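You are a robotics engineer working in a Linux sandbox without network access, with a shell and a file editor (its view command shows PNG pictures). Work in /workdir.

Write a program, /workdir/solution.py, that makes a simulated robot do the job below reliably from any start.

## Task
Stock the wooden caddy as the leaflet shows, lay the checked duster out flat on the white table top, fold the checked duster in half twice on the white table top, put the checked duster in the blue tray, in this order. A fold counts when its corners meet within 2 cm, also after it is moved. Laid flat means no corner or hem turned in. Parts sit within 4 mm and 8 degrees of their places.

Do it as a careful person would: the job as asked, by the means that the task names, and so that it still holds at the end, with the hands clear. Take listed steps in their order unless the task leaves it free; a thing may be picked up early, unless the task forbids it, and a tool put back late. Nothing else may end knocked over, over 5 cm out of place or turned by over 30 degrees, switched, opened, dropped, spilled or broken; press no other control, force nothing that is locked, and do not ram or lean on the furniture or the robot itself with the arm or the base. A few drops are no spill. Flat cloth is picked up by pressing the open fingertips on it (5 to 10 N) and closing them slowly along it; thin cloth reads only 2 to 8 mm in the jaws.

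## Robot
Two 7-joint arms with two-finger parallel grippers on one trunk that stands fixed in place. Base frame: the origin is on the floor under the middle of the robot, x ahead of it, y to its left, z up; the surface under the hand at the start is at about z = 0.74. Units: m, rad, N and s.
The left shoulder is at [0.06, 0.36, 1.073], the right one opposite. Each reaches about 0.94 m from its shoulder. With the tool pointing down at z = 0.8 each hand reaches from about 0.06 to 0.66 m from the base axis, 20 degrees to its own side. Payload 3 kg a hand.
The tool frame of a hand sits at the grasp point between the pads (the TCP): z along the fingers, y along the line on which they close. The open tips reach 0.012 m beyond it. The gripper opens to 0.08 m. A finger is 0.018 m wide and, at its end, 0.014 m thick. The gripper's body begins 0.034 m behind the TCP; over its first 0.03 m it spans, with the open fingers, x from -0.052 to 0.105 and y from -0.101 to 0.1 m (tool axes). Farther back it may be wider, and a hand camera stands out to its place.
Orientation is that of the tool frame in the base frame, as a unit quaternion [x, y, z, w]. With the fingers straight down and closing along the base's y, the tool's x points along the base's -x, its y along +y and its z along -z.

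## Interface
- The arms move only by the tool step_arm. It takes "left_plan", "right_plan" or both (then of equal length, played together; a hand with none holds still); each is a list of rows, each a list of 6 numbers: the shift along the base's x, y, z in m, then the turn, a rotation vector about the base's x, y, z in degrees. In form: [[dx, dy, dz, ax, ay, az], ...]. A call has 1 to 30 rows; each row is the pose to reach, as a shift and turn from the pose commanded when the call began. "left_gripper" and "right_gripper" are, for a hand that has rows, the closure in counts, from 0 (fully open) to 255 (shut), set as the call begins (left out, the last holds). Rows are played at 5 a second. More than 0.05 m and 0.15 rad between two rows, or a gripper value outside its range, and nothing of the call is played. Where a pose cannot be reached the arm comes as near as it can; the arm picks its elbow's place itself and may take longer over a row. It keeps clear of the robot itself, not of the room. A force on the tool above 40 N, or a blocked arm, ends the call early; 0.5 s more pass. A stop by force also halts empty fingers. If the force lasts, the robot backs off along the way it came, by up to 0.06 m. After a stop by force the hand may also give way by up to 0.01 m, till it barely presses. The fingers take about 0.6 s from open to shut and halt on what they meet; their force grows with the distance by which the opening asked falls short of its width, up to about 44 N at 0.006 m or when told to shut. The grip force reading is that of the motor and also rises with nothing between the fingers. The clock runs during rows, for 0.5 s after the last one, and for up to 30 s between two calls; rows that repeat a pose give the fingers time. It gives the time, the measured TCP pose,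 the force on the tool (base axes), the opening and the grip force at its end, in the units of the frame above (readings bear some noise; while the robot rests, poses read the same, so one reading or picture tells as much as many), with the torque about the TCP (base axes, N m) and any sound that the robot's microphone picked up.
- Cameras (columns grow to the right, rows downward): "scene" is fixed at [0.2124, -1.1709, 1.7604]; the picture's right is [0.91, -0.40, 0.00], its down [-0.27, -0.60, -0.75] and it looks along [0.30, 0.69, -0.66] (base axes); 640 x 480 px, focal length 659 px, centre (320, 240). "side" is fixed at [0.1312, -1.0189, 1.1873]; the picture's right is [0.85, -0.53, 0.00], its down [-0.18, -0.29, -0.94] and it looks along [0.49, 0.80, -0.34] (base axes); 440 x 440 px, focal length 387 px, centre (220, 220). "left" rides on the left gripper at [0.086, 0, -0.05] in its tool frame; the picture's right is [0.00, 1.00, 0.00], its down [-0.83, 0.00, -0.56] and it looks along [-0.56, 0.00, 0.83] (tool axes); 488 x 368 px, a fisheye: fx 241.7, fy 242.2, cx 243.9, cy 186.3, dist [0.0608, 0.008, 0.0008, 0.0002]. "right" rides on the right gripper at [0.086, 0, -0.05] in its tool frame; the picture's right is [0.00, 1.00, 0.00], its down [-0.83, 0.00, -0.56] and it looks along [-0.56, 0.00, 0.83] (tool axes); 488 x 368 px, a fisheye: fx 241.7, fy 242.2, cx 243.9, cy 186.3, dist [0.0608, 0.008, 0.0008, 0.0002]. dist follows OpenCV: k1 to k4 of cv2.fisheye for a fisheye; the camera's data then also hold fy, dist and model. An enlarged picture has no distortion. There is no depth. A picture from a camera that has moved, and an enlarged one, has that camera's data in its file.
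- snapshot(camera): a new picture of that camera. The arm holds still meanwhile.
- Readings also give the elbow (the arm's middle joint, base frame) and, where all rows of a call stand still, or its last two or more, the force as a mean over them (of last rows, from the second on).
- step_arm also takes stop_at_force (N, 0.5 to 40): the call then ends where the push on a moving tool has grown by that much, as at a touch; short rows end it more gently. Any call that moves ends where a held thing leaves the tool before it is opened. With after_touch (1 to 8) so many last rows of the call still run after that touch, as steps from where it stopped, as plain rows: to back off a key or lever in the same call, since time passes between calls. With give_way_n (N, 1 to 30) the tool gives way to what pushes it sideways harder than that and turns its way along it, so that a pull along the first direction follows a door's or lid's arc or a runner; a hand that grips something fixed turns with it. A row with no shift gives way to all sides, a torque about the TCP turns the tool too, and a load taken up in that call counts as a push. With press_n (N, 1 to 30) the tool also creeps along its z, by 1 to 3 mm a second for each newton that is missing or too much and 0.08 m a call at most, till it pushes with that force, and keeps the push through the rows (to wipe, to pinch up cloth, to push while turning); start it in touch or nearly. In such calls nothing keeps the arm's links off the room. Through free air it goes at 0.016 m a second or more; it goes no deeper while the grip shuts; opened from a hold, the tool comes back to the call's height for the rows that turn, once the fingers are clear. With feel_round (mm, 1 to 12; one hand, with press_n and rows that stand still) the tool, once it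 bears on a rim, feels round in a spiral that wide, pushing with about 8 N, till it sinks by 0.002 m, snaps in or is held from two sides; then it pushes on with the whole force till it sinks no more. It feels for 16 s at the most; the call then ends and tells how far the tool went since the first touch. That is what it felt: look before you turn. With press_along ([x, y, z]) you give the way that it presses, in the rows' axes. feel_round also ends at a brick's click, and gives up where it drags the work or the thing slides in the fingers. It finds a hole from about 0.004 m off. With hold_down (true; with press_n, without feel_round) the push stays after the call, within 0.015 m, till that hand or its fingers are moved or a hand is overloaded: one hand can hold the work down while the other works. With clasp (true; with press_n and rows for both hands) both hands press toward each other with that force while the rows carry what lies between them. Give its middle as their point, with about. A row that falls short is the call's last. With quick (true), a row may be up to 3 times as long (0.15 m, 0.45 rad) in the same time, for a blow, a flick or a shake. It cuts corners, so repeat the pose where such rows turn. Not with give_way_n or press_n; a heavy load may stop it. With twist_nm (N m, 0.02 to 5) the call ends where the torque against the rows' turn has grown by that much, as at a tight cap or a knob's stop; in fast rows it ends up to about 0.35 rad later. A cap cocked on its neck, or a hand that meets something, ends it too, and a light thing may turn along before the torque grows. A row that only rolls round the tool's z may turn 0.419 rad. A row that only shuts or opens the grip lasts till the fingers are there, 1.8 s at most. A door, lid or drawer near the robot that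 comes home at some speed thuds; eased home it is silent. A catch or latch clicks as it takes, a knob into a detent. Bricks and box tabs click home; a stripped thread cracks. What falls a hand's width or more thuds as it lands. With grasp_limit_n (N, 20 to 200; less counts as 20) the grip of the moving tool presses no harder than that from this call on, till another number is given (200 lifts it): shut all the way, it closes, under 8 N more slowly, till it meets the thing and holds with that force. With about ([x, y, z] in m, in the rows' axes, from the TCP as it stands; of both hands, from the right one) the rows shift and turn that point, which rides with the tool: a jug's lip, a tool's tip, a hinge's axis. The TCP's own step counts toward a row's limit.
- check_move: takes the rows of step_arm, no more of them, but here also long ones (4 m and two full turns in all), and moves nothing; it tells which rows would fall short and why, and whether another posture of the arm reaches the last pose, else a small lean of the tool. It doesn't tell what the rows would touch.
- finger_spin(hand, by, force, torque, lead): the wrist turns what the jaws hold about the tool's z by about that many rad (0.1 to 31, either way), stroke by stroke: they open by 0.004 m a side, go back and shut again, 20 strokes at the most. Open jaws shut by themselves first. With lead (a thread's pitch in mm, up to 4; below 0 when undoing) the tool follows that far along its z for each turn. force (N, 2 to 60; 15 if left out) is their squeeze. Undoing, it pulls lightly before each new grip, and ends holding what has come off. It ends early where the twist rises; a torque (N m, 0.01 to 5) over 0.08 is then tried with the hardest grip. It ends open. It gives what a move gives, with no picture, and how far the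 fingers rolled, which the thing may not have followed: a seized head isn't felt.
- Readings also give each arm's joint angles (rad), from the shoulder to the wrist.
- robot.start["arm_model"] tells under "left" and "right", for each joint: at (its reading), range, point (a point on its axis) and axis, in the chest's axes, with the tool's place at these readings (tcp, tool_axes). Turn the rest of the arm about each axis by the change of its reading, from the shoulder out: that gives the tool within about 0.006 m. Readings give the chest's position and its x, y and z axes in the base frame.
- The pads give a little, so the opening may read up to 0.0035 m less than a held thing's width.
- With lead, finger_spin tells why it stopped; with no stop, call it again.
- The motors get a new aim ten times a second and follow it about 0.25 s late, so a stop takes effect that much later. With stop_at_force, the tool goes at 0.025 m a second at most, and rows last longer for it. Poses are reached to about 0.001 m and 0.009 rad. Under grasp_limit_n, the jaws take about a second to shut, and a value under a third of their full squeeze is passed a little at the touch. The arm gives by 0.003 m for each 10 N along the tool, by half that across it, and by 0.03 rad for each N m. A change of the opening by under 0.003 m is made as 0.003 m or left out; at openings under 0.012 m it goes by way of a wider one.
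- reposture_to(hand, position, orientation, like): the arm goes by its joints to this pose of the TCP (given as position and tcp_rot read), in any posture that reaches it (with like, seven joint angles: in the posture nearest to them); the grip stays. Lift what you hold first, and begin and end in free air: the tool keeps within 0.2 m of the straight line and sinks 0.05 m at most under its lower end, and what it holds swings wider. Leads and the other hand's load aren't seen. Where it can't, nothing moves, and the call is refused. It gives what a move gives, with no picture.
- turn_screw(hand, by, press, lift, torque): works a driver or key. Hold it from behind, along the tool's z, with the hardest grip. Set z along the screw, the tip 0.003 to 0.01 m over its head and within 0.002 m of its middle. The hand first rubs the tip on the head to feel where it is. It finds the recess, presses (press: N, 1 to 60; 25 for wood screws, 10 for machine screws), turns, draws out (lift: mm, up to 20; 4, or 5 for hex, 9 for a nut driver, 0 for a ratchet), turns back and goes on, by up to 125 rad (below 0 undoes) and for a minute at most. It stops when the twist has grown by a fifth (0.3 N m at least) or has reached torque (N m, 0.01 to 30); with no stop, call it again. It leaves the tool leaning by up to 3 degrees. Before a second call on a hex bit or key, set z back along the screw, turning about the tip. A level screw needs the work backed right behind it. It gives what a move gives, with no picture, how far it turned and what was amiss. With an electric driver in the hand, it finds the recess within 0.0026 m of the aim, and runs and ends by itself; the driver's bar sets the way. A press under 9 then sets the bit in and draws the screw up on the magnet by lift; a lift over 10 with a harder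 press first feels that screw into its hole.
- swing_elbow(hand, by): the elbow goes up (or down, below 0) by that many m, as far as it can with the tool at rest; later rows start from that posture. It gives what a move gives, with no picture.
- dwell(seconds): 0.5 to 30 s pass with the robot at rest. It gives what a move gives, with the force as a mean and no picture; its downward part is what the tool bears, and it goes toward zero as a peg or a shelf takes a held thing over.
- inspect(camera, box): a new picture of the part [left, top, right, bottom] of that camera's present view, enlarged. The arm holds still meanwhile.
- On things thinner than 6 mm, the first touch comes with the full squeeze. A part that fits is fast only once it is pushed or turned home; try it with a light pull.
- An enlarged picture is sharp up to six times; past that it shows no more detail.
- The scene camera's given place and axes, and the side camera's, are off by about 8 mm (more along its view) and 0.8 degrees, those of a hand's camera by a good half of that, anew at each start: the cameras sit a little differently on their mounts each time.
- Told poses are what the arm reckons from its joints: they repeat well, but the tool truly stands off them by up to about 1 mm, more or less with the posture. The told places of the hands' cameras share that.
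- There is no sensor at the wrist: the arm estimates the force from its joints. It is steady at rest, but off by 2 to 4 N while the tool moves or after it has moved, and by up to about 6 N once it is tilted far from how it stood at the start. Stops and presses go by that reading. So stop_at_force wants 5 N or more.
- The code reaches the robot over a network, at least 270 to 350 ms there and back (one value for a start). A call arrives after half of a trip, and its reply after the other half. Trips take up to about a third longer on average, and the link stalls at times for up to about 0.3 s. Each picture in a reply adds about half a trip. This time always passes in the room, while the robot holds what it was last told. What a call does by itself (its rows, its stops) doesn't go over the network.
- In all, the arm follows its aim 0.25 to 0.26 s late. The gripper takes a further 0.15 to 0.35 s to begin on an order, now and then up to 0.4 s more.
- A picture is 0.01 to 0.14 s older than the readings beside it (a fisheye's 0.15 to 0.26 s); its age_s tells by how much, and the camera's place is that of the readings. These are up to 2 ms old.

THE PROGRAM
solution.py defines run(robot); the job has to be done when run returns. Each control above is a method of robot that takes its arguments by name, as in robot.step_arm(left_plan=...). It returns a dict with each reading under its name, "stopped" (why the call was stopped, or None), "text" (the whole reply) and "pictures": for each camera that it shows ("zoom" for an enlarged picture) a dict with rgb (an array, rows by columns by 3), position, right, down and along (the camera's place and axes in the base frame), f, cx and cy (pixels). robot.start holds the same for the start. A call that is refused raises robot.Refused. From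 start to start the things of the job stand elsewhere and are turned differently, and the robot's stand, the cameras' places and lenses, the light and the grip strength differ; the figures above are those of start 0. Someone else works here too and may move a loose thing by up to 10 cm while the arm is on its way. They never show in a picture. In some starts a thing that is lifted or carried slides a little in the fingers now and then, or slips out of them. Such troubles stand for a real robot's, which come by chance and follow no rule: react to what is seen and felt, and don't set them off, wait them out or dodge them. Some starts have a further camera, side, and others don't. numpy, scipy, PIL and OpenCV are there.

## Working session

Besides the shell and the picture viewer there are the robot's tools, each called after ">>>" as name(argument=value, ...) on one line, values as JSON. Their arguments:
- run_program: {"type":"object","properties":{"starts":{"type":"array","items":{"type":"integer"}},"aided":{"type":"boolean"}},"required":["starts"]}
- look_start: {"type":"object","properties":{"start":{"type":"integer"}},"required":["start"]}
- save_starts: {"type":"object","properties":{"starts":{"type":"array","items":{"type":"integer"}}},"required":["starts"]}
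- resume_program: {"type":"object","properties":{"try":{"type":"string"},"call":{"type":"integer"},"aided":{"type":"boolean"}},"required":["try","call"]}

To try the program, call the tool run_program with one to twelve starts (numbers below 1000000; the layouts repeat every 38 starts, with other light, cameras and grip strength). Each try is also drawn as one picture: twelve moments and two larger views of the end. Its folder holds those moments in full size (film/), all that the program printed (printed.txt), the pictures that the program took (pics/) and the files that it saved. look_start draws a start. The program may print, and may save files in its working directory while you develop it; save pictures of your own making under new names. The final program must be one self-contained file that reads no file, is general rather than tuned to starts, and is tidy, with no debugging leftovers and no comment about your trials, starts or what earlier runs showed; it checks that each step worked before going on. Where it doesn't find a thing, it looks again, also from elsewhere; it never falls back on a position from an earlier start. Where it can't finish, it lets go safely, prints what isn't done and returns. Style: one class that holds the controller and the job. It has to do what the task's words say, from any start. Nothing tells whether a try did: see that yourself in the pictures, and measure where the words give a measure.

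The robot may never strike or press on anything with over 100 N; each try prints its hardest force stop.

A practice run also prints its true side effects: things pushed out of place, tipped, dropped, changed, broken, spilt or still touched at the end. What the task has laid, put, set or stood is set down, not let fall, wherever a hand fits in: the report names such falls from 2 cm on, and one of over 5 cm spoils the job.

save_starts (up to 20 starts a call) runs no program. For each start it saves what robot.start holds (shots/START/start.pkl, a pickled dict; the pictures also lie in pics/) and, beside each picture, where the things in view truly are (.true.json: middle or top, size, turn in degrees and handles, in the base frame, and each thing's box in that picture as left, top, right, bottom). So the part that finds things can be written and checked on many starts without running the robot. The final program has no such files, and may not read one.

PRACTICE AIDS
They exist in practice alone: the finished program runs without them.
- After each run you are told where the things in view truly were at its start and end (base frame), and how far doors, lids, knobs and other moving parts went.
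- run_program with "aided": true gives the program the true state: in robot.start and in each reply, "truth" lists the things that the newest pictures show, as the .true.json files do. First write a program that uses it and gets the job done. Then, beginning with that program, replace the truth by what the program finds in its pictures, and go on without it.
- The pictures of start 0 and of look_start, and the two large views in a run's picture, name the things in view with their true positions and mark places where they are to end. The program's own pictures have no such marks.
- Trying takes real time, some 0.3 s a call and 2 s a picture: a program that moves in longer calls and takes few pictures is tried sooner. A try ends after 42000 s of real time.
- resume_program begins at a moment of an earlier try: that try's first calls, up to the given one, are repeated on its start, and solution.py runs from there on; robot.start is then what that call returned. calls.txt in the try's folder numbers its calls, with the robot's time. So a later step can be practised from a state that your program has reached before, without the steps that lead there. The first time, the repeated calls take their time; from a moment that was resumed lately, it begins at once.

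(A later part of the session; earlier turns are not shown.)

View /workdir/view/a.png

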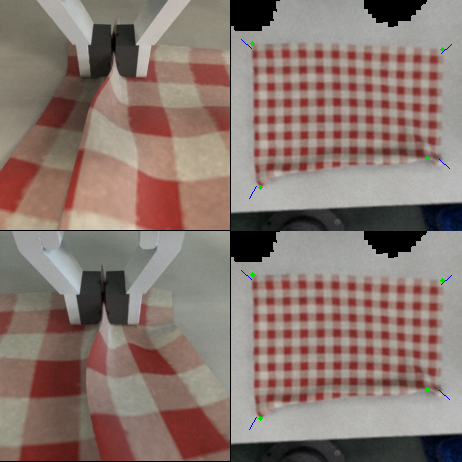

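```bash
cd /workdir && ls && wc -l src/*.py && cat src/a_head.py src/b_geometry.py
```

```text
dev
pics
runs
shots
solution.py
src
start0
tools
view
    68 src/a_head.py
   419 src/b_geometry.py
   297 src/c_control.py
   247 src/d_see.py
   254 src/e_parts.py
   266 src/f_stock.py
    39 src/g_look.py
   293 src/h_cloth.py
  1883 total
"""Stock the caddy, lay the duster flat, fold it twice and put it in the tray.

Lengths are in metres and angles in radians, in the base frame unless said
otherwise. A pose is a 4 x 4 matrix; a place on the table is (x, y, yaw).
"""
import itertools
from collections import namedtuple

import cv2
import numpy as np
from scipy import ndimage
from scipy.optimize import least_squares
from scipy.spatial.transform import Rotation

HANDS = ("left", "right")
OTHER = {"left": "right", "right": "left"}
SIDE = {"left": 1.0, "right": -1.0}
FULL_OPEN = 0.08
CAMERA_SEAT = np.array([0.086, 0.0, -0.05])
STAND_HALF = np.array([0.165, 0.51])
COLUMN_RADIUS = 0.1

TABLE_Z = 0.74
TABLE_HALF = np.array([0.352, 0.685])
WALL_GAP = 0.0
TRAY_HALF = np.array([0.145, 0.1175])
TRAY_HEIGHT = 0.035
TRAY_FLOOR = 0.004
LEAFLET_HALF_WIDTH = 0.21
LEAFLET_HEIGHT = 0.265
LEAFLET_SETBACK = 0.096
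LEAFLET_DEPTH = 0.193

HUES = {"red": 2, "amber": 32, "yellow": 49, "green": 141, "blue": 221}
BOARD_HALF = np.array([0.066, 0.126])
BOARD_Z = TABLE_Z + 0.018
PEG_RADIUS, PEG_Z, DISC_RADIUS = 0.005, TABLE_Z + 0.07, 0.026
HOLE_RADIUS, HOLE_Z, DOT_RADIUS, DOT_X = 0.0173, TABLE_Z + 0.006, 0.0063, -0.056
POST_RADIUS, POST_Z, POST_XY = 0.014, TABLE_Z + 0.08, (-0.031, -0.088)
CARRY_Z = POST_Z + 0.02
JAW_PLAY = 0.011
SPINS = np.radians(np.arange(0, 360, 10))
HEAP_Z = TABLE_Z + 0.07
PINCH_Z = TABLE_Z + 0.014
THINNEST = 0.0012
TIP_SPAN = 0.046
LONGEST_HANG = 0.5
DRAG = 0.06
EDGE_GAP = 0.025
HOVER = 0.08
GIVE = 0.00055

# A round part: its radius, the radius of its bore, its height, its outer rims as (radius, height),
# how high over its foot it is gripped, and the height at which it enters its seat.
Shape = namedtuple("Shape", "name radius bore height rims grip mouth")
SPOOL = Shape("spool", 0.022, 0.0058, 0.044, ((0.022, 0.0), (0.022, 0.044)), 0.033, PEG_Z)
POT = Shape("pot", 0.018, 0.0, 0.048, ((0.016, 0.002), (0.018, 0.039), (0.018, 0.048)), 0.041, BOARD_Z)
ROLL = Shape("tape roll", 0.027, 0.017, 0.019, ((0.027, 0.0), (0.027, 0.019)), 0.02, POST_Z)

# A part: where its foot is and which way its axis points. The leaflet's steps give that in the caddy's frame.
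Part = namedtuple("Part", "colour shape spot axis", defaults=[(0.0, 0.0, 1.0)])
STOCK = (Part("green", SPOOL, (0.036, -0.093, BOARD_Z)), Part("yellow", SPOOL, (0.036, -0.031, BOARD_Z)),
         Part("red", SPOOL, (0.036, 0.031, BOARD_Z)), Part("white", SPOOL, (0.036, 0.093, BOARD_Z)),
         Part("yellow", POT, (-0.028, -0.019, HOLE_Z)), Part("red", POT, (-0.028, 0.037, HOLE_Z)),
         Part("blue", POT, (-0.028, 0.093, HOLE_Z)),
         *(Part("amber", ROLL, (*POST_XY, BOARD_Z + below * ROLL.height)) for below in range(3)))


def unit(vector):
    """The vector (or each vector of an array) scaled to length one."""
    vector = np.asarray(vector, float)
    return vector / np.maximum(np.linalg.norm(vector, axis=-1, keepdims=True), 1e-12)


def length(vector):
    """The length of a vector, or of each vector of an array."""
    return np.linalg.norm(vector, axis=-1)


def heading(angle):
    """The level unit vector of a yaw angle."""
    return np.stack([np.cos(angle), np.sin(angle)], -1)


def bearing(vector):
    """The yaw angle of a level vector."""
    vector = np.asarray(vector)
    return np.arctan2(vector[..., 1], vector[..., 0])


def leftward(vector):
    """A level vector turned by a quarter turn to the left."""
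    return np.stack([-vector[..., 1], vector[..., 0]], -1)


def wrap(angle):
    """The angle brought into -pi to pi."""
    return (angle + np.pi) % (2 * np.pi) - np.pi


def at_height(xy, z):
    """Level points with a height added."""
    xy = np.asarray(xy, float)[..., :2]
    return np.concatenate([xy, np.broadcast_to(z, xy.shape[:-1])[..., None]], -1)


def to_base(place, points):
    """Points given in the frame of a place (or of many places), in the base frame."""
    place, points = np.asarray(place, float), np.asarray(points, float)
    ahead = heading(place[..., 2])
    xy = place[..., :2] + points[..., :1] * ahead + points[..., 1:2] * leftward(ahead)
    return xy if points.shape[-1] == 2 else at_height(xy, points[..., 2])


def to_local(place, points):
    """Level points of the base frame, in the frame of a place."""
    place = np.asarray(place, float)
    offset, ahead = np.asarray(points)[..., :2] - place[..., :2], heading(place[..., 2])
    return np.stack([(offset * ahead).sum(-1), (offset * leftward(ahead)).sum(-1)], -1)


def within(place, half, points):
    """Which points lie over the rectangle of these half sides at a place."""
    return (np.abs(to_local(place, points)) < half).all(-1)


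def rigid(rotation, position):
    """The pose with this rotation matrix and position."""
    result = np.eye(4)
    result[:3, :3], result[:3, 3] = rotation, position
    return result


def upright(position, yaw=0.0):
    """The pose at a position that is only turned about the vertical."""
    return rigid(Rotation.from_rotvec([0.0, 0.0, yaw]).as_matrix(), position)


def transform(frame, points):
    """Points carried along by a pose."""
    return np.asarray(points) @ frame[:3, :3].T + frame[:3, 3]


def tool_pose(position, yaw=0.0, lean=(0.0, 0.0)):
    """A hand with its fingers down, its camera facing yaw and its jaws closing across that.

    lean is a level vector: the fingers point that way, tilted by its length.
    """
    tilt = Rotation.from_rotvec([lean[1], -lean[0], 0.0]) * Rotation.from_rotvec([0.0, 0.0, yaw])
    return rigid(tilt.as_matrix() @ np.diag([-1.0, 1.0, -1.0]), position)


def camera_pose(eye, yaw, lean):
    """The tool pose, turned as in tool_pose, that has the hand's camera at eye."""
    pose = tool_pose(eye, yaw, lean)
    return rigid(pose[:3, :3], transform(pose, -CAMERA_SEAT))


def shifted(pose, up=0.0, level=(0.0, 0.0)):
    """The pose moved upward and along a level vector."""
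    return rigid(pose[:3, :3], pose[:3, 3] + [level[0], level[1], up])


def turn_between(first, second):
    """The rotation vectors that take the first poses' axes to the second's."""
    change = second[..., :3, :3] @ np.swapaxes(first[..., :3, :3], -1, -2)
    return Rotation.from_matrix(change.reshape(-1, 3, 3)).as_rotvec().reshape(change.shape[:-1])


def subdivide(paths, step, swing):
    """Paths (per hand: alternatives x waypoints) cut into short moves that keep in step."""
    pieces = {hand: [path[:, :1]] for hand, path in paths.items()}
    for k in range(1, next(iter(paths.values())).shape[1]):
        legs = {hand: (path[:, k, :3, 3] - path[:, k - 1, :3, 3], turn_between(path[:, k - 1], path[:, k]))
                for hand, path in paths.items()}
        count = 1 + int(max(max(length(shift).max() / step, length(turn).max() / swing)
                            for shift, turn in legs.values()))
        for hand, (shift, turn) in legs.items():
            for share in np.arange(1, count + 1) / count:
                poses = paths[hand][:, k - 1].copy()
                poses[:, :3, :3] = Rotation.from_rotvec(share * turn).as_matrix() @ poses[:, :3, :3]
                poses[:, :3, 3] += share * shift
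                pieces[hand].append(poses[:, None])
    return {hand: np.concatenate(poses, 1) for hand, poses in pieces.items()}


def block(place, half, top, radius=0.0):
    """An obstacle: a box with rounded upright edges that stands on the floor."""
    return np.array([*place, *half, radius, top], float)


def side_gap(obstacle, points):
    """The level distance of points from an obstacle, below zero inside it."""
    beyond = np.abs(to_local(obstacle[:3], points)) - obstacle[3:5]
    return length(np.maximum(beyond, 0)) + np.minimum(beyond.max(-1), 0) - obstacle[5]


def gap(obstacles, points):
    """The distance of points from the nearest obstacle, below zero inside one."""
    least = np.full(points.shape[:-1], 1.0)
    for obstacle in obstacles:
        near = points[..., 2] < obstacle[6] + 0.12
        aside, above = side_gap(obstacle, points[near]), points[near][:, 2] - obstacle[6]
        distance = np.hypot(np.maximum(aside, 0), np.maximum(above, 0)) + np.minimum(np.maximum(aside, above), 0)
        least[near] = np.minimum(least[near], distance)
    return least


def rectangle(half):
    """The corners of a rectangle about the origin, anticlockwise."""
    return np.array([[1, 1], [-1, 1], [-1, -1], [1, -1]]) * np.asarray(half, float)


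def along_sides(corners, count=24):
    """Points spread over the sides of a polygon: the first of each side, then the second, and so on."""
    return np.concatenate(np.linspace(corners, np.roll(corners, -1, 0), count))


def grid(*axes):
    """All combinations of the values on the axes, one a row."""
    return np.stack(np.meshgrid(*axes, indexing="ij"), -1).reshape(-1, len(axes))


def project(view, points):
    """The pixels at which a view shows points."""
    local = (np.asarray(points) - view["frame"][:3, 3]) @ view["frame"][:3, :3]
    if view["dist"] is None:
        scale = 1 / np.maximum(local[..., 2], 1e-4)
    else:
        radius = np.maximum(np.hypot(local[..., 0], local[..., 1]), 1e-9)
        angle = np.arctan2(radius, local[..., 2])
        scale = angle * np.polyval([*view["dist"][::-1], 1.0], angle ** 2) / radius
    return view["centre"] + view["focal"] * local[..., :2] * scale[..., None]


def sight_lines(view, pixels):
    """The directions in which a view's pixels look."""
    flat = (np.asarray(pixels, float) - view["centre"]) / view["focal"]
    if view["dist"] is None:
        local = unit(at_height(flat, 1.0))
    else:
        angles = np.linspace(0, 1.6, 800)
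        angle = np.interp(length(flat), angles * np.polyval([*view["dist"][::-1], 1.0], angles ** 2), angles)
        local = at_height(unit(flat) * np.sin(angle)[..., None], np.cos(angle))
    return local @ view["frame"][:3, :3].T


def ground(view):
    """Where the sight line of each pixel of a view meets the plane of the table."""
    rows, columns = view["image"].shape[:2]
    lines = sight_lines(view, np.stack(np.meshgrid(np.arange(columns), np.arange(rows)), -1))
    eye = view["frame"][:3, 3]
    return eye + lines * (TABLE_Z - eye[2]) / np.minimum(lines[..., 2:], -0.01)


def sample(view, points, image=None):
    """What a view (or an image made of it) shows at points; NaN where they are hidden."""
    image = view["image"] if image is None else image
    pixels = project(view, points).astype(np.float32)
    count = pixels.size // 2
    rows = np.resize(pixels, (count // 1024 + 1, 1024, 2))
    values = cv2.remap(image, rows, None, cv2.INTER_LINEAR, borderValue=(np.nan,) * 4)
    return values.reshape(-1, *image.shape[2:])[:count].reshape(*pixels.shape[:-1], *image.shape[2:])


def level_grid(centre, reach, step, z):
    """A square raster of points about a centre; columns run along x and rows along y."""
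    ticks = np.arange(-round(reach / step), round(reach / step) + 1) * step
    return at_height(np.stack(np.meshgrid(ticks, ticks), -1) + np.asarray(centre)[:2], z)


def lightness(image):
    """High on the table and on most things on it, low on the green walls and the dark floor."""
    red, green, blue = np.moveaxis(np.log(image + 8), -1, 0)
    return np.maximum(red, blue) - 5 * np.clip(np.minimum(green - red, 3 * (green - blue)), 0, 0.2)


def blueness(image):
    """High on what is blue."""
    return 2 * np.clip(np.log((image[..., 2] + 8) / (image[..., :2].max(-1) + 8)), 0, 0.5)


def tint(image, colour):
    """From 0 to 1: how clearly each pixel has a colour. White stands for any light grey."""
    hue, saturation, value = np.moveaxis(cv2.cvtColor(np.nan_to_num(image), cv2.COLOR_RGB2HSV), -1, 0)
    if colour == "white":
        share = np.clip((0.25 - saturation) / 0.1, 0, 1) * np.clip((value - 70) / 40, 0, 1)
    else:
        least = 0.25 if colour == "amber" else 0.35
        off = np.abs((hue - HUES[colour] + 180) % 360 - 180)
        share = np.clip((saturation - least) / 0.15, 0, 1) * np.clip((11 - off) / 4, 0, 1) * (value > 25)
    return np.where(np.isfinite(image[..., 0]), share, np.nan).astype(np.float32)


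def redness(image):
    """High on what is red or pink, as three in four of the duster's checks are; about zero on the table."""
    red, green, blue = np.moveaxis(np.log(image + 8), -1, 0)
    return red - green - np.abs(green - blue)


def reddish(image):
    """From 0 to 1: how clearly each pixel is red or pink, as three in four of the duster's checks are."""
    red, green, blue = np.moveaxis(np.log(image + 8), -1, 0)
    return np.clip((red - green - 1.5 * np.abs(green - blue) - 0.05) / 0.08, 0, 1)


def disc(radius):
    """A round brush of a radius in pixels."""
    return cv2.getStructuringElement(cv2.MORPH_ELLIPSE, (2 * radius + 1,) * 2)


def evenly(loop, step):
    """Points a step apart along a closed line, slightly smoothed."""
    loop = ndimage.gaussian_filter1d(loop, 1.5, axis=0, mode="wrap")
    loop = np.vstack([loop, loop[:1]])
    run = np.r_[0.0, np.cumsum(length(np.diff(loop, axis=0)))]
    return np.transpose([np.interp(np.arange(0, run[-1], step), run, axis) for axis in loop.T])


def line_through(points):
    """The middle of points and the way, from the first toward the last, of the line that fits them best."""
    way = np.linalg.svd(points - points.mean(0), full_matrices=False)[2][0]
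    return points.mean(0), way * np.sign(way @ (points[-1] - points[0]))


def crossing(first, second):
    """Where two level lines, each a point and a way, meet."""
    return first[0] + first[1] * np.linalg.lstsq(np.c_[first[1], -second[1]], second[0] - first[0], rcond=None)[0][0]


def tips_of(outline):
    """The tips of an outline, as rows of x, y, the yaw that each points to and its angle.

    A tip with square sides is taken to be where they meet, for a cream check there is not in the outline.
    """
    ahead, behind = (unit(np.roll(outline, -reach, 0) - outline) for reach in (25, -25))
    angles, tips = (bearing(behind) - bearing(ahead)) % (2 * np.pi), []
    for k in np.flatnonzero((angles == ndimage.minimum_filter1d(angles, 51, mode="wrap")) & (angles < 2.35)):
        sides = [line_through(outline[(k + way * np.arange(9, 42)) % len(outline)]) for way in (1, -1)]
        corner, cosine = crossing(*sides), sides[0][1] @ sides[1][1]
        if abs(cosine) < 0.4 and length(corner - outline[k]) < 0.02:
            tips.append([*corner, bearing(-sides[0][1] - sides[1][1]), np.arccos(cosine)])
        else:
            tips.append([*outline[k], bearing(-ahead[k] - behind[k]), angles[k]])
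    return np.reshape(tips, (-1, 4))


def tip_pinch(tip, other):
    """Where a tip of cloth is pinched to pull it away from another spot: x, y, the yaw of the pull, the hand's turn.

    A square corner whose hem runs to that spot is pinched along the hem, any other tip across itself.
    """
    off = wrap(bearing(tip[:2] - other[:2]) - tip[2])
    if abs(tip[3] - np.pi / 2) < 0.3 and 0.45 < abs(off) < 1.3:
        pull = tip[2] + np.sign(off) * tip[3] / 2
        return np.array([*to_base([*tip[:2], pull], [-0.046, 0.018 * np.sign(off)]), pull, np.pi / 2])
    return np.array([*to_base(tip[:3], [-0.046, 0.0]), tip[2], 0.0])


def tracks_of(grip, rows):
    """Each hand's rows of x, y, yaw and z, as a grip (each hand's place in it) goes along rows."""
    return {hand: np.c_[to_base(rows[:, :3], place[:2]), rows[:, 2] + place[2], rows[:, 3]]
            for hand, place in grip.items()}


def ring_mean(image, inner, outer):
    """At each pixel, the mean of an image between two radii (in pixels)."""
    distance = length(level_grid((0, 0), outer + 1, 1, 0))
    ring = np.clip(np.minimum(outer - distance, distance - inner) + 0.5, 0, 1)
    return cv2.filter2D(image, -1, ring / ring.sum())


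def circle(centre, radius, count=40):
    """Points on a level circle."""
    return np.asarray(centre) + at_height(radius * heading(np.linspace(0, 2 * np.pi, count, endpoint=False)), 0.0)


def rim(centre, radius, count=40):
    """Short strokes (pairs of points) along a level circle."""
    points = circle(centre, radius, count)
    return np.stack([points, points + 0.01 * at_height(leftward(points - centre), 0.0)], 1)


def pose_of(part):
    """The pose of a part (or of many), with z along its axis and y level."""
    axis = unit(part.axis)
    across = at_height(leftward(heading(bearing(axis))), 0.0)
    pose = np.tile(np.eye(4), (*axis.shape[:-1], 1, 1))
    pose[..., :3, :] = np.stack([np.cross(across, axis), across, axis, part.spot], -1)
    return pose


def middle_of(part):
    """The middle of a part."""
    return part.spot + unit(part.axis) * part.shape.height / 2


def flipped(part):
    """A part turned end over end."""
    return part._replace(spot=2 * middle_of(part) - part.spot, axis=-unit(part.axis))


def stands(part):
    """Whether a part stands upright on the table."""
    return part.axis[2] > 0.99 and part.spot[2] < TABLE_Z + 0.002


def hull_of(part, margin=0.003):
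    """Points that span a part (or each of many)."""
    points = np.vstack([circle([0, 0, up + np.sign(up - 0.01) * margin], radius + margin, 24)
                        for radius, up in part.shape.rims])
    pose = pose_of(part)
    return points @ np.swapaxes(pose[..., :3, :3], -1, -2) + pose[..., None, :3, 3]


def block_of(part):
    """A part as an obstacle."""
    rise, level, (_, radius, _, height, *_) = abs(part.axis[2]), length(part.axis[:2]), part.shape
    return block([*middle_of(part)[:2], bearing(part.axis)], (level * height / 2, (1 - rise) * radius),
                 middle_of(part)[2] + rise * height / 2 + level * radius, rise * radius)


def hull_of_block(obstacle, margin=0.003):
    """Points that span what stands of an obstacle above the table."""
    rounded = circle([0, 0, 0], obstacle[5] + margin, 12)[:, :2]
    outline = to_base(obstacle[:3], np.concatenate(along_sides(rectangle(obstacle[3:5]), 6)[:, None] + rounded))
    return np.vstack([at_height(outline, TABLE_Z), at_height(outline, obstacle[6] + margin)])


def covered(view, hulls):
    """The pixels of a view that convex bodies, each given by points, take up."""
    mask = np.zeros(view["image"].shape[:2], np.uint8)
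    for points in hulls:
        pixels = np.clip(np.round(project(view, points)), -5000, 5000).astype(np.int32)
        cv2.fillConvexPoly(mask, cv2.convexHull(pixels), 1)
    return mask > 0


def best_place(rate, places, step, finest, size):
    """Search from places, about step apart, for the one that rate(places, step) likes best.

    rate gives a row of marks for each place. Gives the place and its marks.
    """
    while True:
        marks = rate(places, step)
        order = np.argsort(-marks.sum(1))
        if step < finest:
            return places[order[0]], marks[order[0]]
        step /= 1.6
        nearby = grid(*[np.linspace(-step, step, 4)] * 3) / [1, 1, size]
        places = (places[order[:16], None] + nearby).reshape(-1, 3)


def fit_edges(view, strokes, pose, freedom, reaches=(6, 4, 2.5, 2)):
    """Move a body till its edges, given as strokes in its own frame, lie on those of a view.

    freedom tells how far it may shift along and turn about its own axes; reaches are in pixels.
    Gives its pose and the share of the strokes in sight that lie on an edge.
    """
    image, free = view["image"] - 0.55 * view["image"].mean(-1, keepdims=True), np.flatnonzero(freedom)

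    def posed(amounts):
        change = np.zeros(6)
        change[free] = amounts * np.asarray(freedom)[free]
        return pose @ rigid(Rotation.from_rotvec(change[3:]).as_matrix(), change[:3])

    def misses(amounts, points, edges, normals):
        return np.r_[((project(view, transform(posed(amounts), points)) - edges) * normals).sum(1), 0.3 * amounts]

    amounts = np.zeros(len(free))
    for reach in reaches:
        pixels, ticks = project(view, transform(posed(amounts), strokes)), np.arange(-reach, reach + 0.1, 0.25)
        normals = unit(leftward(pixels[:, 1] - pixels[:, 0]))
        ahead, behind = (cv2.remap(image, np.float32(pixels[:, :1] + (ticks + way)[:, None] * normals[:, None]),
                                   None, cv2.INTER_LINEAR, borderValue=(np.nan,) * 4) for way in (1.0, -1.0))
        steps = length(ahead - behind)
        seen, steps = np.isfinite(steps).all(1), np.nan_to_num(steps)
        peaks = ticks[steps.argmax(1)]
        weights = np.maximum(steps - 0.7 * steps.max(1, keepdims=True), 0) * (np.abs(ticks - peaks[:, None]) < 1.6)
        edges = pixels[:, 0] + (weights @ ticks / (weights.sum(1) + 1e-9))[:, None] * normals
        clear = seen & (steps.max(1) > 3.5) & (np.abs(peaks) < reach)
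        best = least_squares(misses, amounts, args=(strokes[clear, 0], edges[clear], normals[clear]),
                             loss="cauchy", f_scale=reach / 8, max_nfev=20)
        amounts = best.x
    return posed(amounts), (np.abs(best.fun[:clear.sum()]) < 0.7).sum() / max(seen.sum(), 0.3 * len(strokes))
```

```bash
cd /workdir && cat src/c_control.py
```

```text
class Job:
    """The controller of the two arms, and the job that it does.

    A step that cannot go on raises RuntimeError; its caller tries again or gives up.
    """

    def __init__(self, robot):
        self.robot = robot
        self.readings = dict(robot.start)
        self.arms = {hand: self.arm_model(hand) for hand in HANDS}
        self.aim = {hand: self.pose(hand) for hand in HANDS}
        self.mount = {hand: np.eye(4) for hand in HANDS}
        self.rest, self.gains, self.saved = {}, {}, {}
        self.table = self.tray = self.leaflet = self.caddy = self.heap = self.duster = None
        self.loose, self.seated = [], []
        self.load = {hand: np.empty((0, 4)) for hand in HANDS}

    # ------------------------------------------------------------ readings and moves

    def pose(self, hand):
        """The measured pose of a hand."""
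        return rigid(Rotation.from_quat(self.readings[hand + "_tcp_rot"]).as_matrix(),
                     self.readings[hand + "_position"])

    def joints(self, hand):
        """The measured joint angles of an arm."""
        return np.array(self.readings[hand + "_joint angles"], float)

    def opening(self, hand):
        """The measured gap between a hand's pads."""
        return float(self.readings[hand + "_gripper_width"])

    def order(self, control, **arguments):
        """Call one of the robot's controls and keep its readings."""
        try:
            reply = getattr(self.robot, control)(**arguments)
        except self.robot.Refused as refusal:
            raise RuntimeError(f"{control} was refused: {refusal}") from refusal
        self.readings.update(reply)
        return reply

    def move(self, paths, step=0.04, settle=0, opening=None, **options):
        """Take hands along straight lines through their waypoints, in step.

        Returns whether a touch ended the move. Without options that ask for
        touch, a stop or a missed goal raises RuntimeError.
        """
        rows = subdivide({hand: np.array([[self.aim[hand], *path, *path[-1:] * settle]])
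                          for hand, path in paths.items()}, step, 0.14)
        for first in range(1, next(iter(rows.values())).shape[1], 30):
            arguments = dict(options)
            for hand in paths:
                poses, start = rows[hand][0, first:first + 30], self.aim[hand]
                arguments[hand + "_plan"] = np.hstack([poses[:, :3, 3] - start[:3, 3],
                                                       np.degrees(turn_between(start, poses))]).tolist()
                if opening is not None:
                    arguments[hand + "_gripper"] = int(round(255 * (1 - opening / FULL_OPEN)))
            reply = self.order("step_arm", **arguments)
            short = "out of reach" in reply["text"]
            for hand in paths:
                strayed = reply["stopped"] or short or "press_n" in options
                self.aim[hand] = self.pose(hand) if strayed else rows[hand][0, first:first + 30][-1]
            if short or (reply["stopped"] and not {"stop_at_force", "press_n"} & set(options)):
                raise RuntimeError(reply["stopped"] or "a pose was out of reach")
            if reply["stopped"]:
                return True
        return False

    def set_jaws(self, hands, opening, **options):
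        """Open or shut the jaws of hands that stay where they are."""
        self.move({hand: [self.aim[hand]] for hand in hands}, opening=opening, **options)

    def travel(self, hand, goal):
        """Take an arm through free air to the joint angles goal, if need be by a detour."""
        start = self.joints(hand)
        if np.abs(goal - start).max() < 0.02:
            return
        ends = np.array([start, goal])
        routes = [[]]
        for rise in (0.07, 0.16):
            raised = np.array([shifted(pose, rise) for pose in self.flange(hand, ends)])
            above = self.solve(hand, ends, raised, 8)[0]
            routes += [[above[0]], [above[1]], [above[0], above[1]]]
        if hand in self.rest:
            routes += [[self.rest[hand]], [above[0], self.rest[hand], above[1]]]
        rooms = [self.route_room(hand, [start, *route, goal]) for route in routes]
        wanted = min(0.025, max(rooms) - 0.002)
        if max(rooms) < min(0.002, self.route_room(hand, [start, start]) - 0.002):
            raise RuntimeError(f"the {hand} arm has no free way")
        for posture in [*next(route for route, room in zip(routes, rooms) if room >= wanted), goal]:
            self.reposture(hand, posture)

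    def reposture(self, hand, posture):
        """Turn an arm's joints evenly to a posture, in two legs if the tool would swing wide."""
        joints = np.linspace(self.joints(hand), posture, 13)
        poses = self.flange(hand, joints)
        tips = poses[:, :3, 3]
        if (min(tips[[0, -1], 2]) - tips[:, 2].min() > 0.035
                or length(tips - np.linspace(tips[0], tips[-1], 13)).max() > 0.15):
            self.reposture(hand, joints[6])
        reply = self.order("reposture_to", hand=hand, position=tips[-1].tolist(), like=posture.tolist(),
                           orientation=Rotation.from_matrix(poses[-1, :3, :3]).as_quat().tolist())
        self.aim[hand] = self.pose(hand) if reply["stopped"] else poses[-1]
        if reply["stopped"]:
            raise RuntimeError(reply["stopped"])

    def park(self, hand):
        """Draw an arm back to its own side, clear of the work."""
        if hand not in self.rest:
            shoulder, side = self.arms[hand]["points"][0, :2], SIDE[hand]
            choices = [(abs(swing - 0.6) + 4 * reach,
                        [tool_pose(at_height(shoulder + reach * heading(side * swing), TABLE_Z + 0.3), side * swing)])
                       for swing in np.arange(-0.6, 0.9, 0.15) for reach in (0.33, 0.39)]
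            found = self.plan({hand: choices}, margin=0.04)
            if found is None:
                raise RuntimeError(f"the {hand} arm has no place to wait")
            self.rest[hand] = found[hand]["posture"]
        self.travel(hand, self.rest[hand])

    # ------------------------------------------------------------ arm model and planning

    def arm_model(self, hand):
        """The joints of an arm in the base frame, and balls that fill its links."""
        told = self.robot.start["arm_model"][hand]
        chest = rigid(np.transpose(self.robot.start["chest axes"]), self.robot.start["chest position"])
        points, axes = transform(chest, told["point"]), unit(np.array(told["axis"]) @ chest[:3, :3].T)
        tool = chest @ rigid(Rotation.from_matrix(np.transpose(told["tool_axes"])).as_matrix(), told["tcp"])
        upper = unit(points[2] - points[1])
        fore = axes[4] * np.sign(axes[4] @ (points[4] - points[3]))
        inward, fingers = -SIDE[hand] * axes[5], tool[:3, 2]
        hub = tool[:3, 3] + fingers * ((points[5] - tool[:3, 3]) @ fingers)
        balls = [(2, points[1] + along * upper, 0.06) for along in (0.12, 0.22)]
        balls += [(3, points[3] + across * axes[3], 0.057) for across in (-0.06, 0.0, 0.06)]
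        balls += [(4, points[4] - back * fore + across * inward, radius) for back, across, radius in (
            (0.29, 0.0, 0.06), (0.22, 0.0, 0.06), (0.17, 0.045, 0.05), (0.12, 0.075, 0.038),
            (0.07, 0.085, 0.038), (0.0, 0.08, 0.052), (0.0, 0.04, 0.05), (0.0, -0.005, 0.05))]
        balls += [(5, hub + along * fingers, 0.047) for along in (-0.035, 0.0, 0.04, 0.075)]
        low, high = np.transpose(told["range"])
        return {"zero": np.array(told["at"]), "low": low + 0.04, "high": high - 0.04, "points": points, "axes": axes,
                "tool": tool, "links": np.array([ball[0] for ball in balls]),
                "balls": np.array([[*ball[1], ball[2]] for ball in balls])}

    @staticmethod
    def gripper_balls(opening):
        """Balls (x, y, z, radius in the tool frame) that fill the gripper; the fingers come first."""
        fingers = [(0.0, side * (opening / 2 + out), z, radius)
                   for out, z, radius in ((0.007, 0.004, 0.0085), (0.008, -0.008, 0.009),
                                          (0.013, -0.02, 0.01), (0.016, -0.032, 0.012)) for side in (-1, 1)]
        body = [(0.0, y, -0.057, 0.023) for y in np.linspace(-0.081, 0.081, 9)]
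        body += [(0.0, y, -0.09, 0.026) for y in np.linspace(-0.078, 0.078, 5)]
        fittings = [(-0.034, 0.0, -0.064, 0.024), (0.089, 0.0, -0.067, 0.021), (0.056, 0.0, -0.087, 0.014),
                    (-0.048, 0.048, -0.135, 0.026), (-0.048, -0.048, -0.135, 0.026)]
        return np.array(fingers + body + fittings)

    def link_frames(self, hand, joints):
        """How each link has moved from the model's posture, for rows of joint angles."""
        arm = self.arms[hand]
        turns = (joints - arm["zero"])[..., None] * arm["axes"]
        frames = np.zeros((len(joints), 7, 4, 4))
        frames[..., :3, :3] = Rotation.from_rotvec(turns.reshape(-1, 3)).as_matrix().reshape(-1, 7, 3, 3)
        frames[..., :3, 3] = arm["points"] - np.einsum("nkij,kj->nki", frames[..., :3, :3], arm["points"])
        frames[..., 3, 3] = 1
        for k in range(1, 7):
            frames[:, k] = frames[:, k - 1] @ frames[:, k]
        return frames

    def flange(self, hand, joints):
        """The tool poses for rows of joint angles."""
        return self.link_frames(hand, joints)[:, 6] @ self.arms[hand]["tool"]

    def body(self, hand, joints, opening, laden=False):
        """Centres (per row of joint angles) and radii of the balls of gripper, arm and, if laden, what it holds."""
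        arm, gripper = self.arms[hand], self.gripper_balls(opening)
        gripper = np.vstack([gripper, self.load[hand]]) if laden else gripper
        centres = np.vstack([transform(arm["tool"], gripper[:, :3]), arm["balls"][:, :3]])
        frames = self.link_frames(hand, joints)[:, np.r_[np.full(len(gripper), 6), arm["links"]], :3]
        return (np.einsum("nkij,kj->nki", frames[..., :3], centres) + frames[..., 3],
                np.r_[gripper[:, 3], arm["balls"][:, 3]])

    def solve(self, hand, joints, goals, rounds):
        """Move rows of joint angles by the least change toward poses; also tells which get there."""
        arm = self.arms[hand]
        for remaining in range(rounds, -1, -1):
            frames = self.link_frames(hand, joints)
            tools = frames[:, 6] @ arm["tool"]
            error = np.hstack([goals[:, :3, 3] - tools[:, :3, 3], 0.3 * turn_between(tools, goals)])
            if remaining == 0 or np.abs(error).max() < 1e-5:
                break
            axes = np.einsum("nkij,kj->nki", frames[..., :3, :3], arm["axes"])
            points = np.einsum("nkij,kj->nki", frames[..., :3, :3], arm["points"]) + frames[..., :3, 3]
            rates = np.concatenate([np.cross(axes, tools[:, None, :3, 3] - points), 0.3 * axes], 2)
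            normal = rates.transpose(0, 2, 1) @ rates + 1e-4 * np.eye(6)
            change = (rates @ np.linalg.solve(normal, error[..., None]))[..., 0]
            change /= np.maximum(np.abs(change).max(1, keepdims=True) / 0.5, 1)
            joints = np.clip(joints + change, arm["low"], arm["high"])
        wrist = frames[:, 4, :3, :3] @ arm["points"][4] + frames[:, 4, :3, 3]
        return joints, (length(error) < 0.001) & (length(wrist - arm["points"][0]) < 0.711)

    def obstacles(self, without=None):
        """All that the arms must keep off but the table top; without is a part to leave out."""
        found = [block([*to_base(self.table, way * (TABLE_HALF + WALL_GAP + 2)), self.table[2]], (2, 2), 3.0)
                 for way in np.eye(2)]
        if self.leaflet is None:
            found.append(block([*to_base(self.table, [0.22, 0]), self.table[2]], (0.12, TABLE_HALF[1]),
                               TABLE_Z + LEAFLET_HEIGHT))
        for share in np.linspace(0, 1, 8, endpoint=False) if self.leaflet is not None else ():
            front = share * LEAFLET_SETBACK
            found.append(block([*to_base(self.leaflet, [(front + LEAFLET_DEPTH) / 2, 0]), self.leaflet[2]],
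                               ((LEAFLET_DEPTH - front) / 2, LEAFLET_HALF_WIDTH),
                               TABLE_Z + (share + 0.125) * LEAFLET_HEIGHT))
        for way in np.vstack([np.eye(2), -np.eye(2)]) if self.tray is not None else ():
            found.append(block([*to_base(self.tray, way * (TRAY_HALF - 0.002)), self.tray[2]],
                               np.where(way, 0.002, TRAY_HALF), TABLE_Z + TRAY_HEIGHT))
        return found + self.caddy_obstacles(without)

    def room(self, centres, radii, obstacles):
        """How far rows of balls keep from obstacles, from the robot's stand and, the fingers apart, from the table."""
        tops = gap([block(self.table, TABLE_HALF, TABLE_Z), block((0, 0, 0), STAND_HALF, TABLE_Z + 0.01)], centres) - radii
        columns = [block([*arm["points"][0, :2], 0], (0, 0), arm["points"][0, 2] - 0.1, COLUMN_RADIUS)
                   for arm in self.arms.values()]
        return np.minimum((gap([*obstacles, *columns], centres) - radii).min(-1), tops[..., 8:].min(-1))

    @staticmethod
    def room_between(first, second):
        """How far two arms, each given as centres and radii, keep apart beyond what the robot demands."""
        distance = length(first[0][..., :, None, :] - second[0][..., None, :, :])
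        return (distance - first[1][:, None] - second[1]).min((-1, -2)) - 0.025

    def idle_body(self, hand):
        """The balls of an arm as it stands."""
        return self.body(hand, self.joints(hand)[None], self.opening(hand))

    def route_room(self, hand, postures):
        """The least room on a way by the joints through postures."""
        joints = np.vstack([np.linspace(start, end, 24) for start, end in zip(postures, postures[1:])])
        centres, radii = body = self.body(hand, joints, self.opening(hand), laden=True)
        return min(self.room(*body, self.obstacles()).min(), (centres[..., 2] - radii).min() - TABLE_Z,
                   self.room_between(body, self.idle_body(OTHER[hand])).min())

    def trace(self, hand, paths, elbows):
        """The joint angles along finely cut paths, and which of the paths the arm can follow."""
        side, first = SIDE[hand], paths[:, 0]
        toward = bearing(first[:, :2, 3] - 0.2 * first[:, :2, 2] - self.arms[hand]["points"][0, :2])
        roll = side * (bearing(first[:, :2, 1] - leftward(first[:, :2, 0])) - np.pi / 2 - toward)
        middle = (self.arms[hand]["low"][6] + self.arms[hand]["high"][6]) / 2
        joints = np.tile([0.0, 0.4, 0.0, 1.9, 0.0, 0.9, 0.0], (len(paths), 1))
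        joints[:, 0], joints[:, 2] = -side * toward - 0.8 * elbows, elbows
        joints[:, 6] = middle + wrap(roll - middle)
        joints, able = self.solve(hand, joints, first, 14)
        course = np.repeat(joints[:, None], paths.shape[1], 1)
        for k in range(1, paths.shape[1]):
            live = np.flatnonzero(able)
            if len(live):
                course[live, k], able[live] = self.solve(hand, course[live, k - 1], paths[live, k], 3)
        return course, able

    def plan(self, choices, opening=FULL_OPEN, margin=0.01, obstacles=None):
        """The cheapest of each hand's (cost, waypoints) choices that the arms can follow together.

        Gives, per hand, the choice's index, path, cost and starting posture, or None.
        """
        obstacles = self.obstacles() if obstacles is None else obstacles
        fine = subdivide({hand: np.array([path for _, path in options]) for hand, options in choices.items()},
                         0.06, 0.35)
        ranked = {}
        for hand, options in choices.items():
            index, elbows = np.tile(np.arange(len(options)), 3), np.repeat([0.0, -0.7, 0.7], len(options))
            course, able = self.trace(hand, fine[hand][index], elbows)
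            if not able.any():
                return None
            course, index, elbows = course[able], index[able], elbows[able]
            centres, radii = self.body(hand, course.reshape(-1, 7), opening)
            centres = centres.reshape(*course.shape[:2], -1, 3)
            room = self.room(centres, radii, obstacles).min(1)
            cost = (np.array([options[i][0] for i in index]) + 0.2 * np.abs(elbows)
                    + 40 * np.maximum(margin + 0.012 - room, 0) + 0.02 * length(course[:, 0] - self.joints(hand)))
            ranked[hand] = [{"index": index[i], "path": options[index[i]][1], "cost": cost[i],
                             "posture": course[i, 0], "body": (centres[i], radii)}
                            for i in np.argsort(cost) if room[i] >= margin][:40]
        for picks in sorted(itertools.product(*ranked.values()), key=lambda ps: sum(p["cost"] for p in ps)):
            bodies = [pick["body"] for pick in picks]
            idle = OTHER[next(iter(choices))]
            if len(picks) == 1:
                bodies.append(self.body(idle, self.rest.get(idle, self.joints(idle))[None], FULL_OPEN))
            if self.room_between(*[(c[:1], r) for c, r in bodies]).min() > 0.005 \
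                    and self.room_between(*bodies).min() > 0.005:
                return dict(zip(choices, picks))
        return None

    def take_up(self, plan):
        """Bring the arms to the start of a plan; an arm that has no part in it waits aside."""
        for hand in HANDS:
            if hand not in plan:
                self.park(hand)
        for hand in sorted(plan, key=lambda h: -self.route_room(h, [self.joints(h), plan[h]["posture"]])):
            self.travel(hand, plan[hand]["posture"])
```

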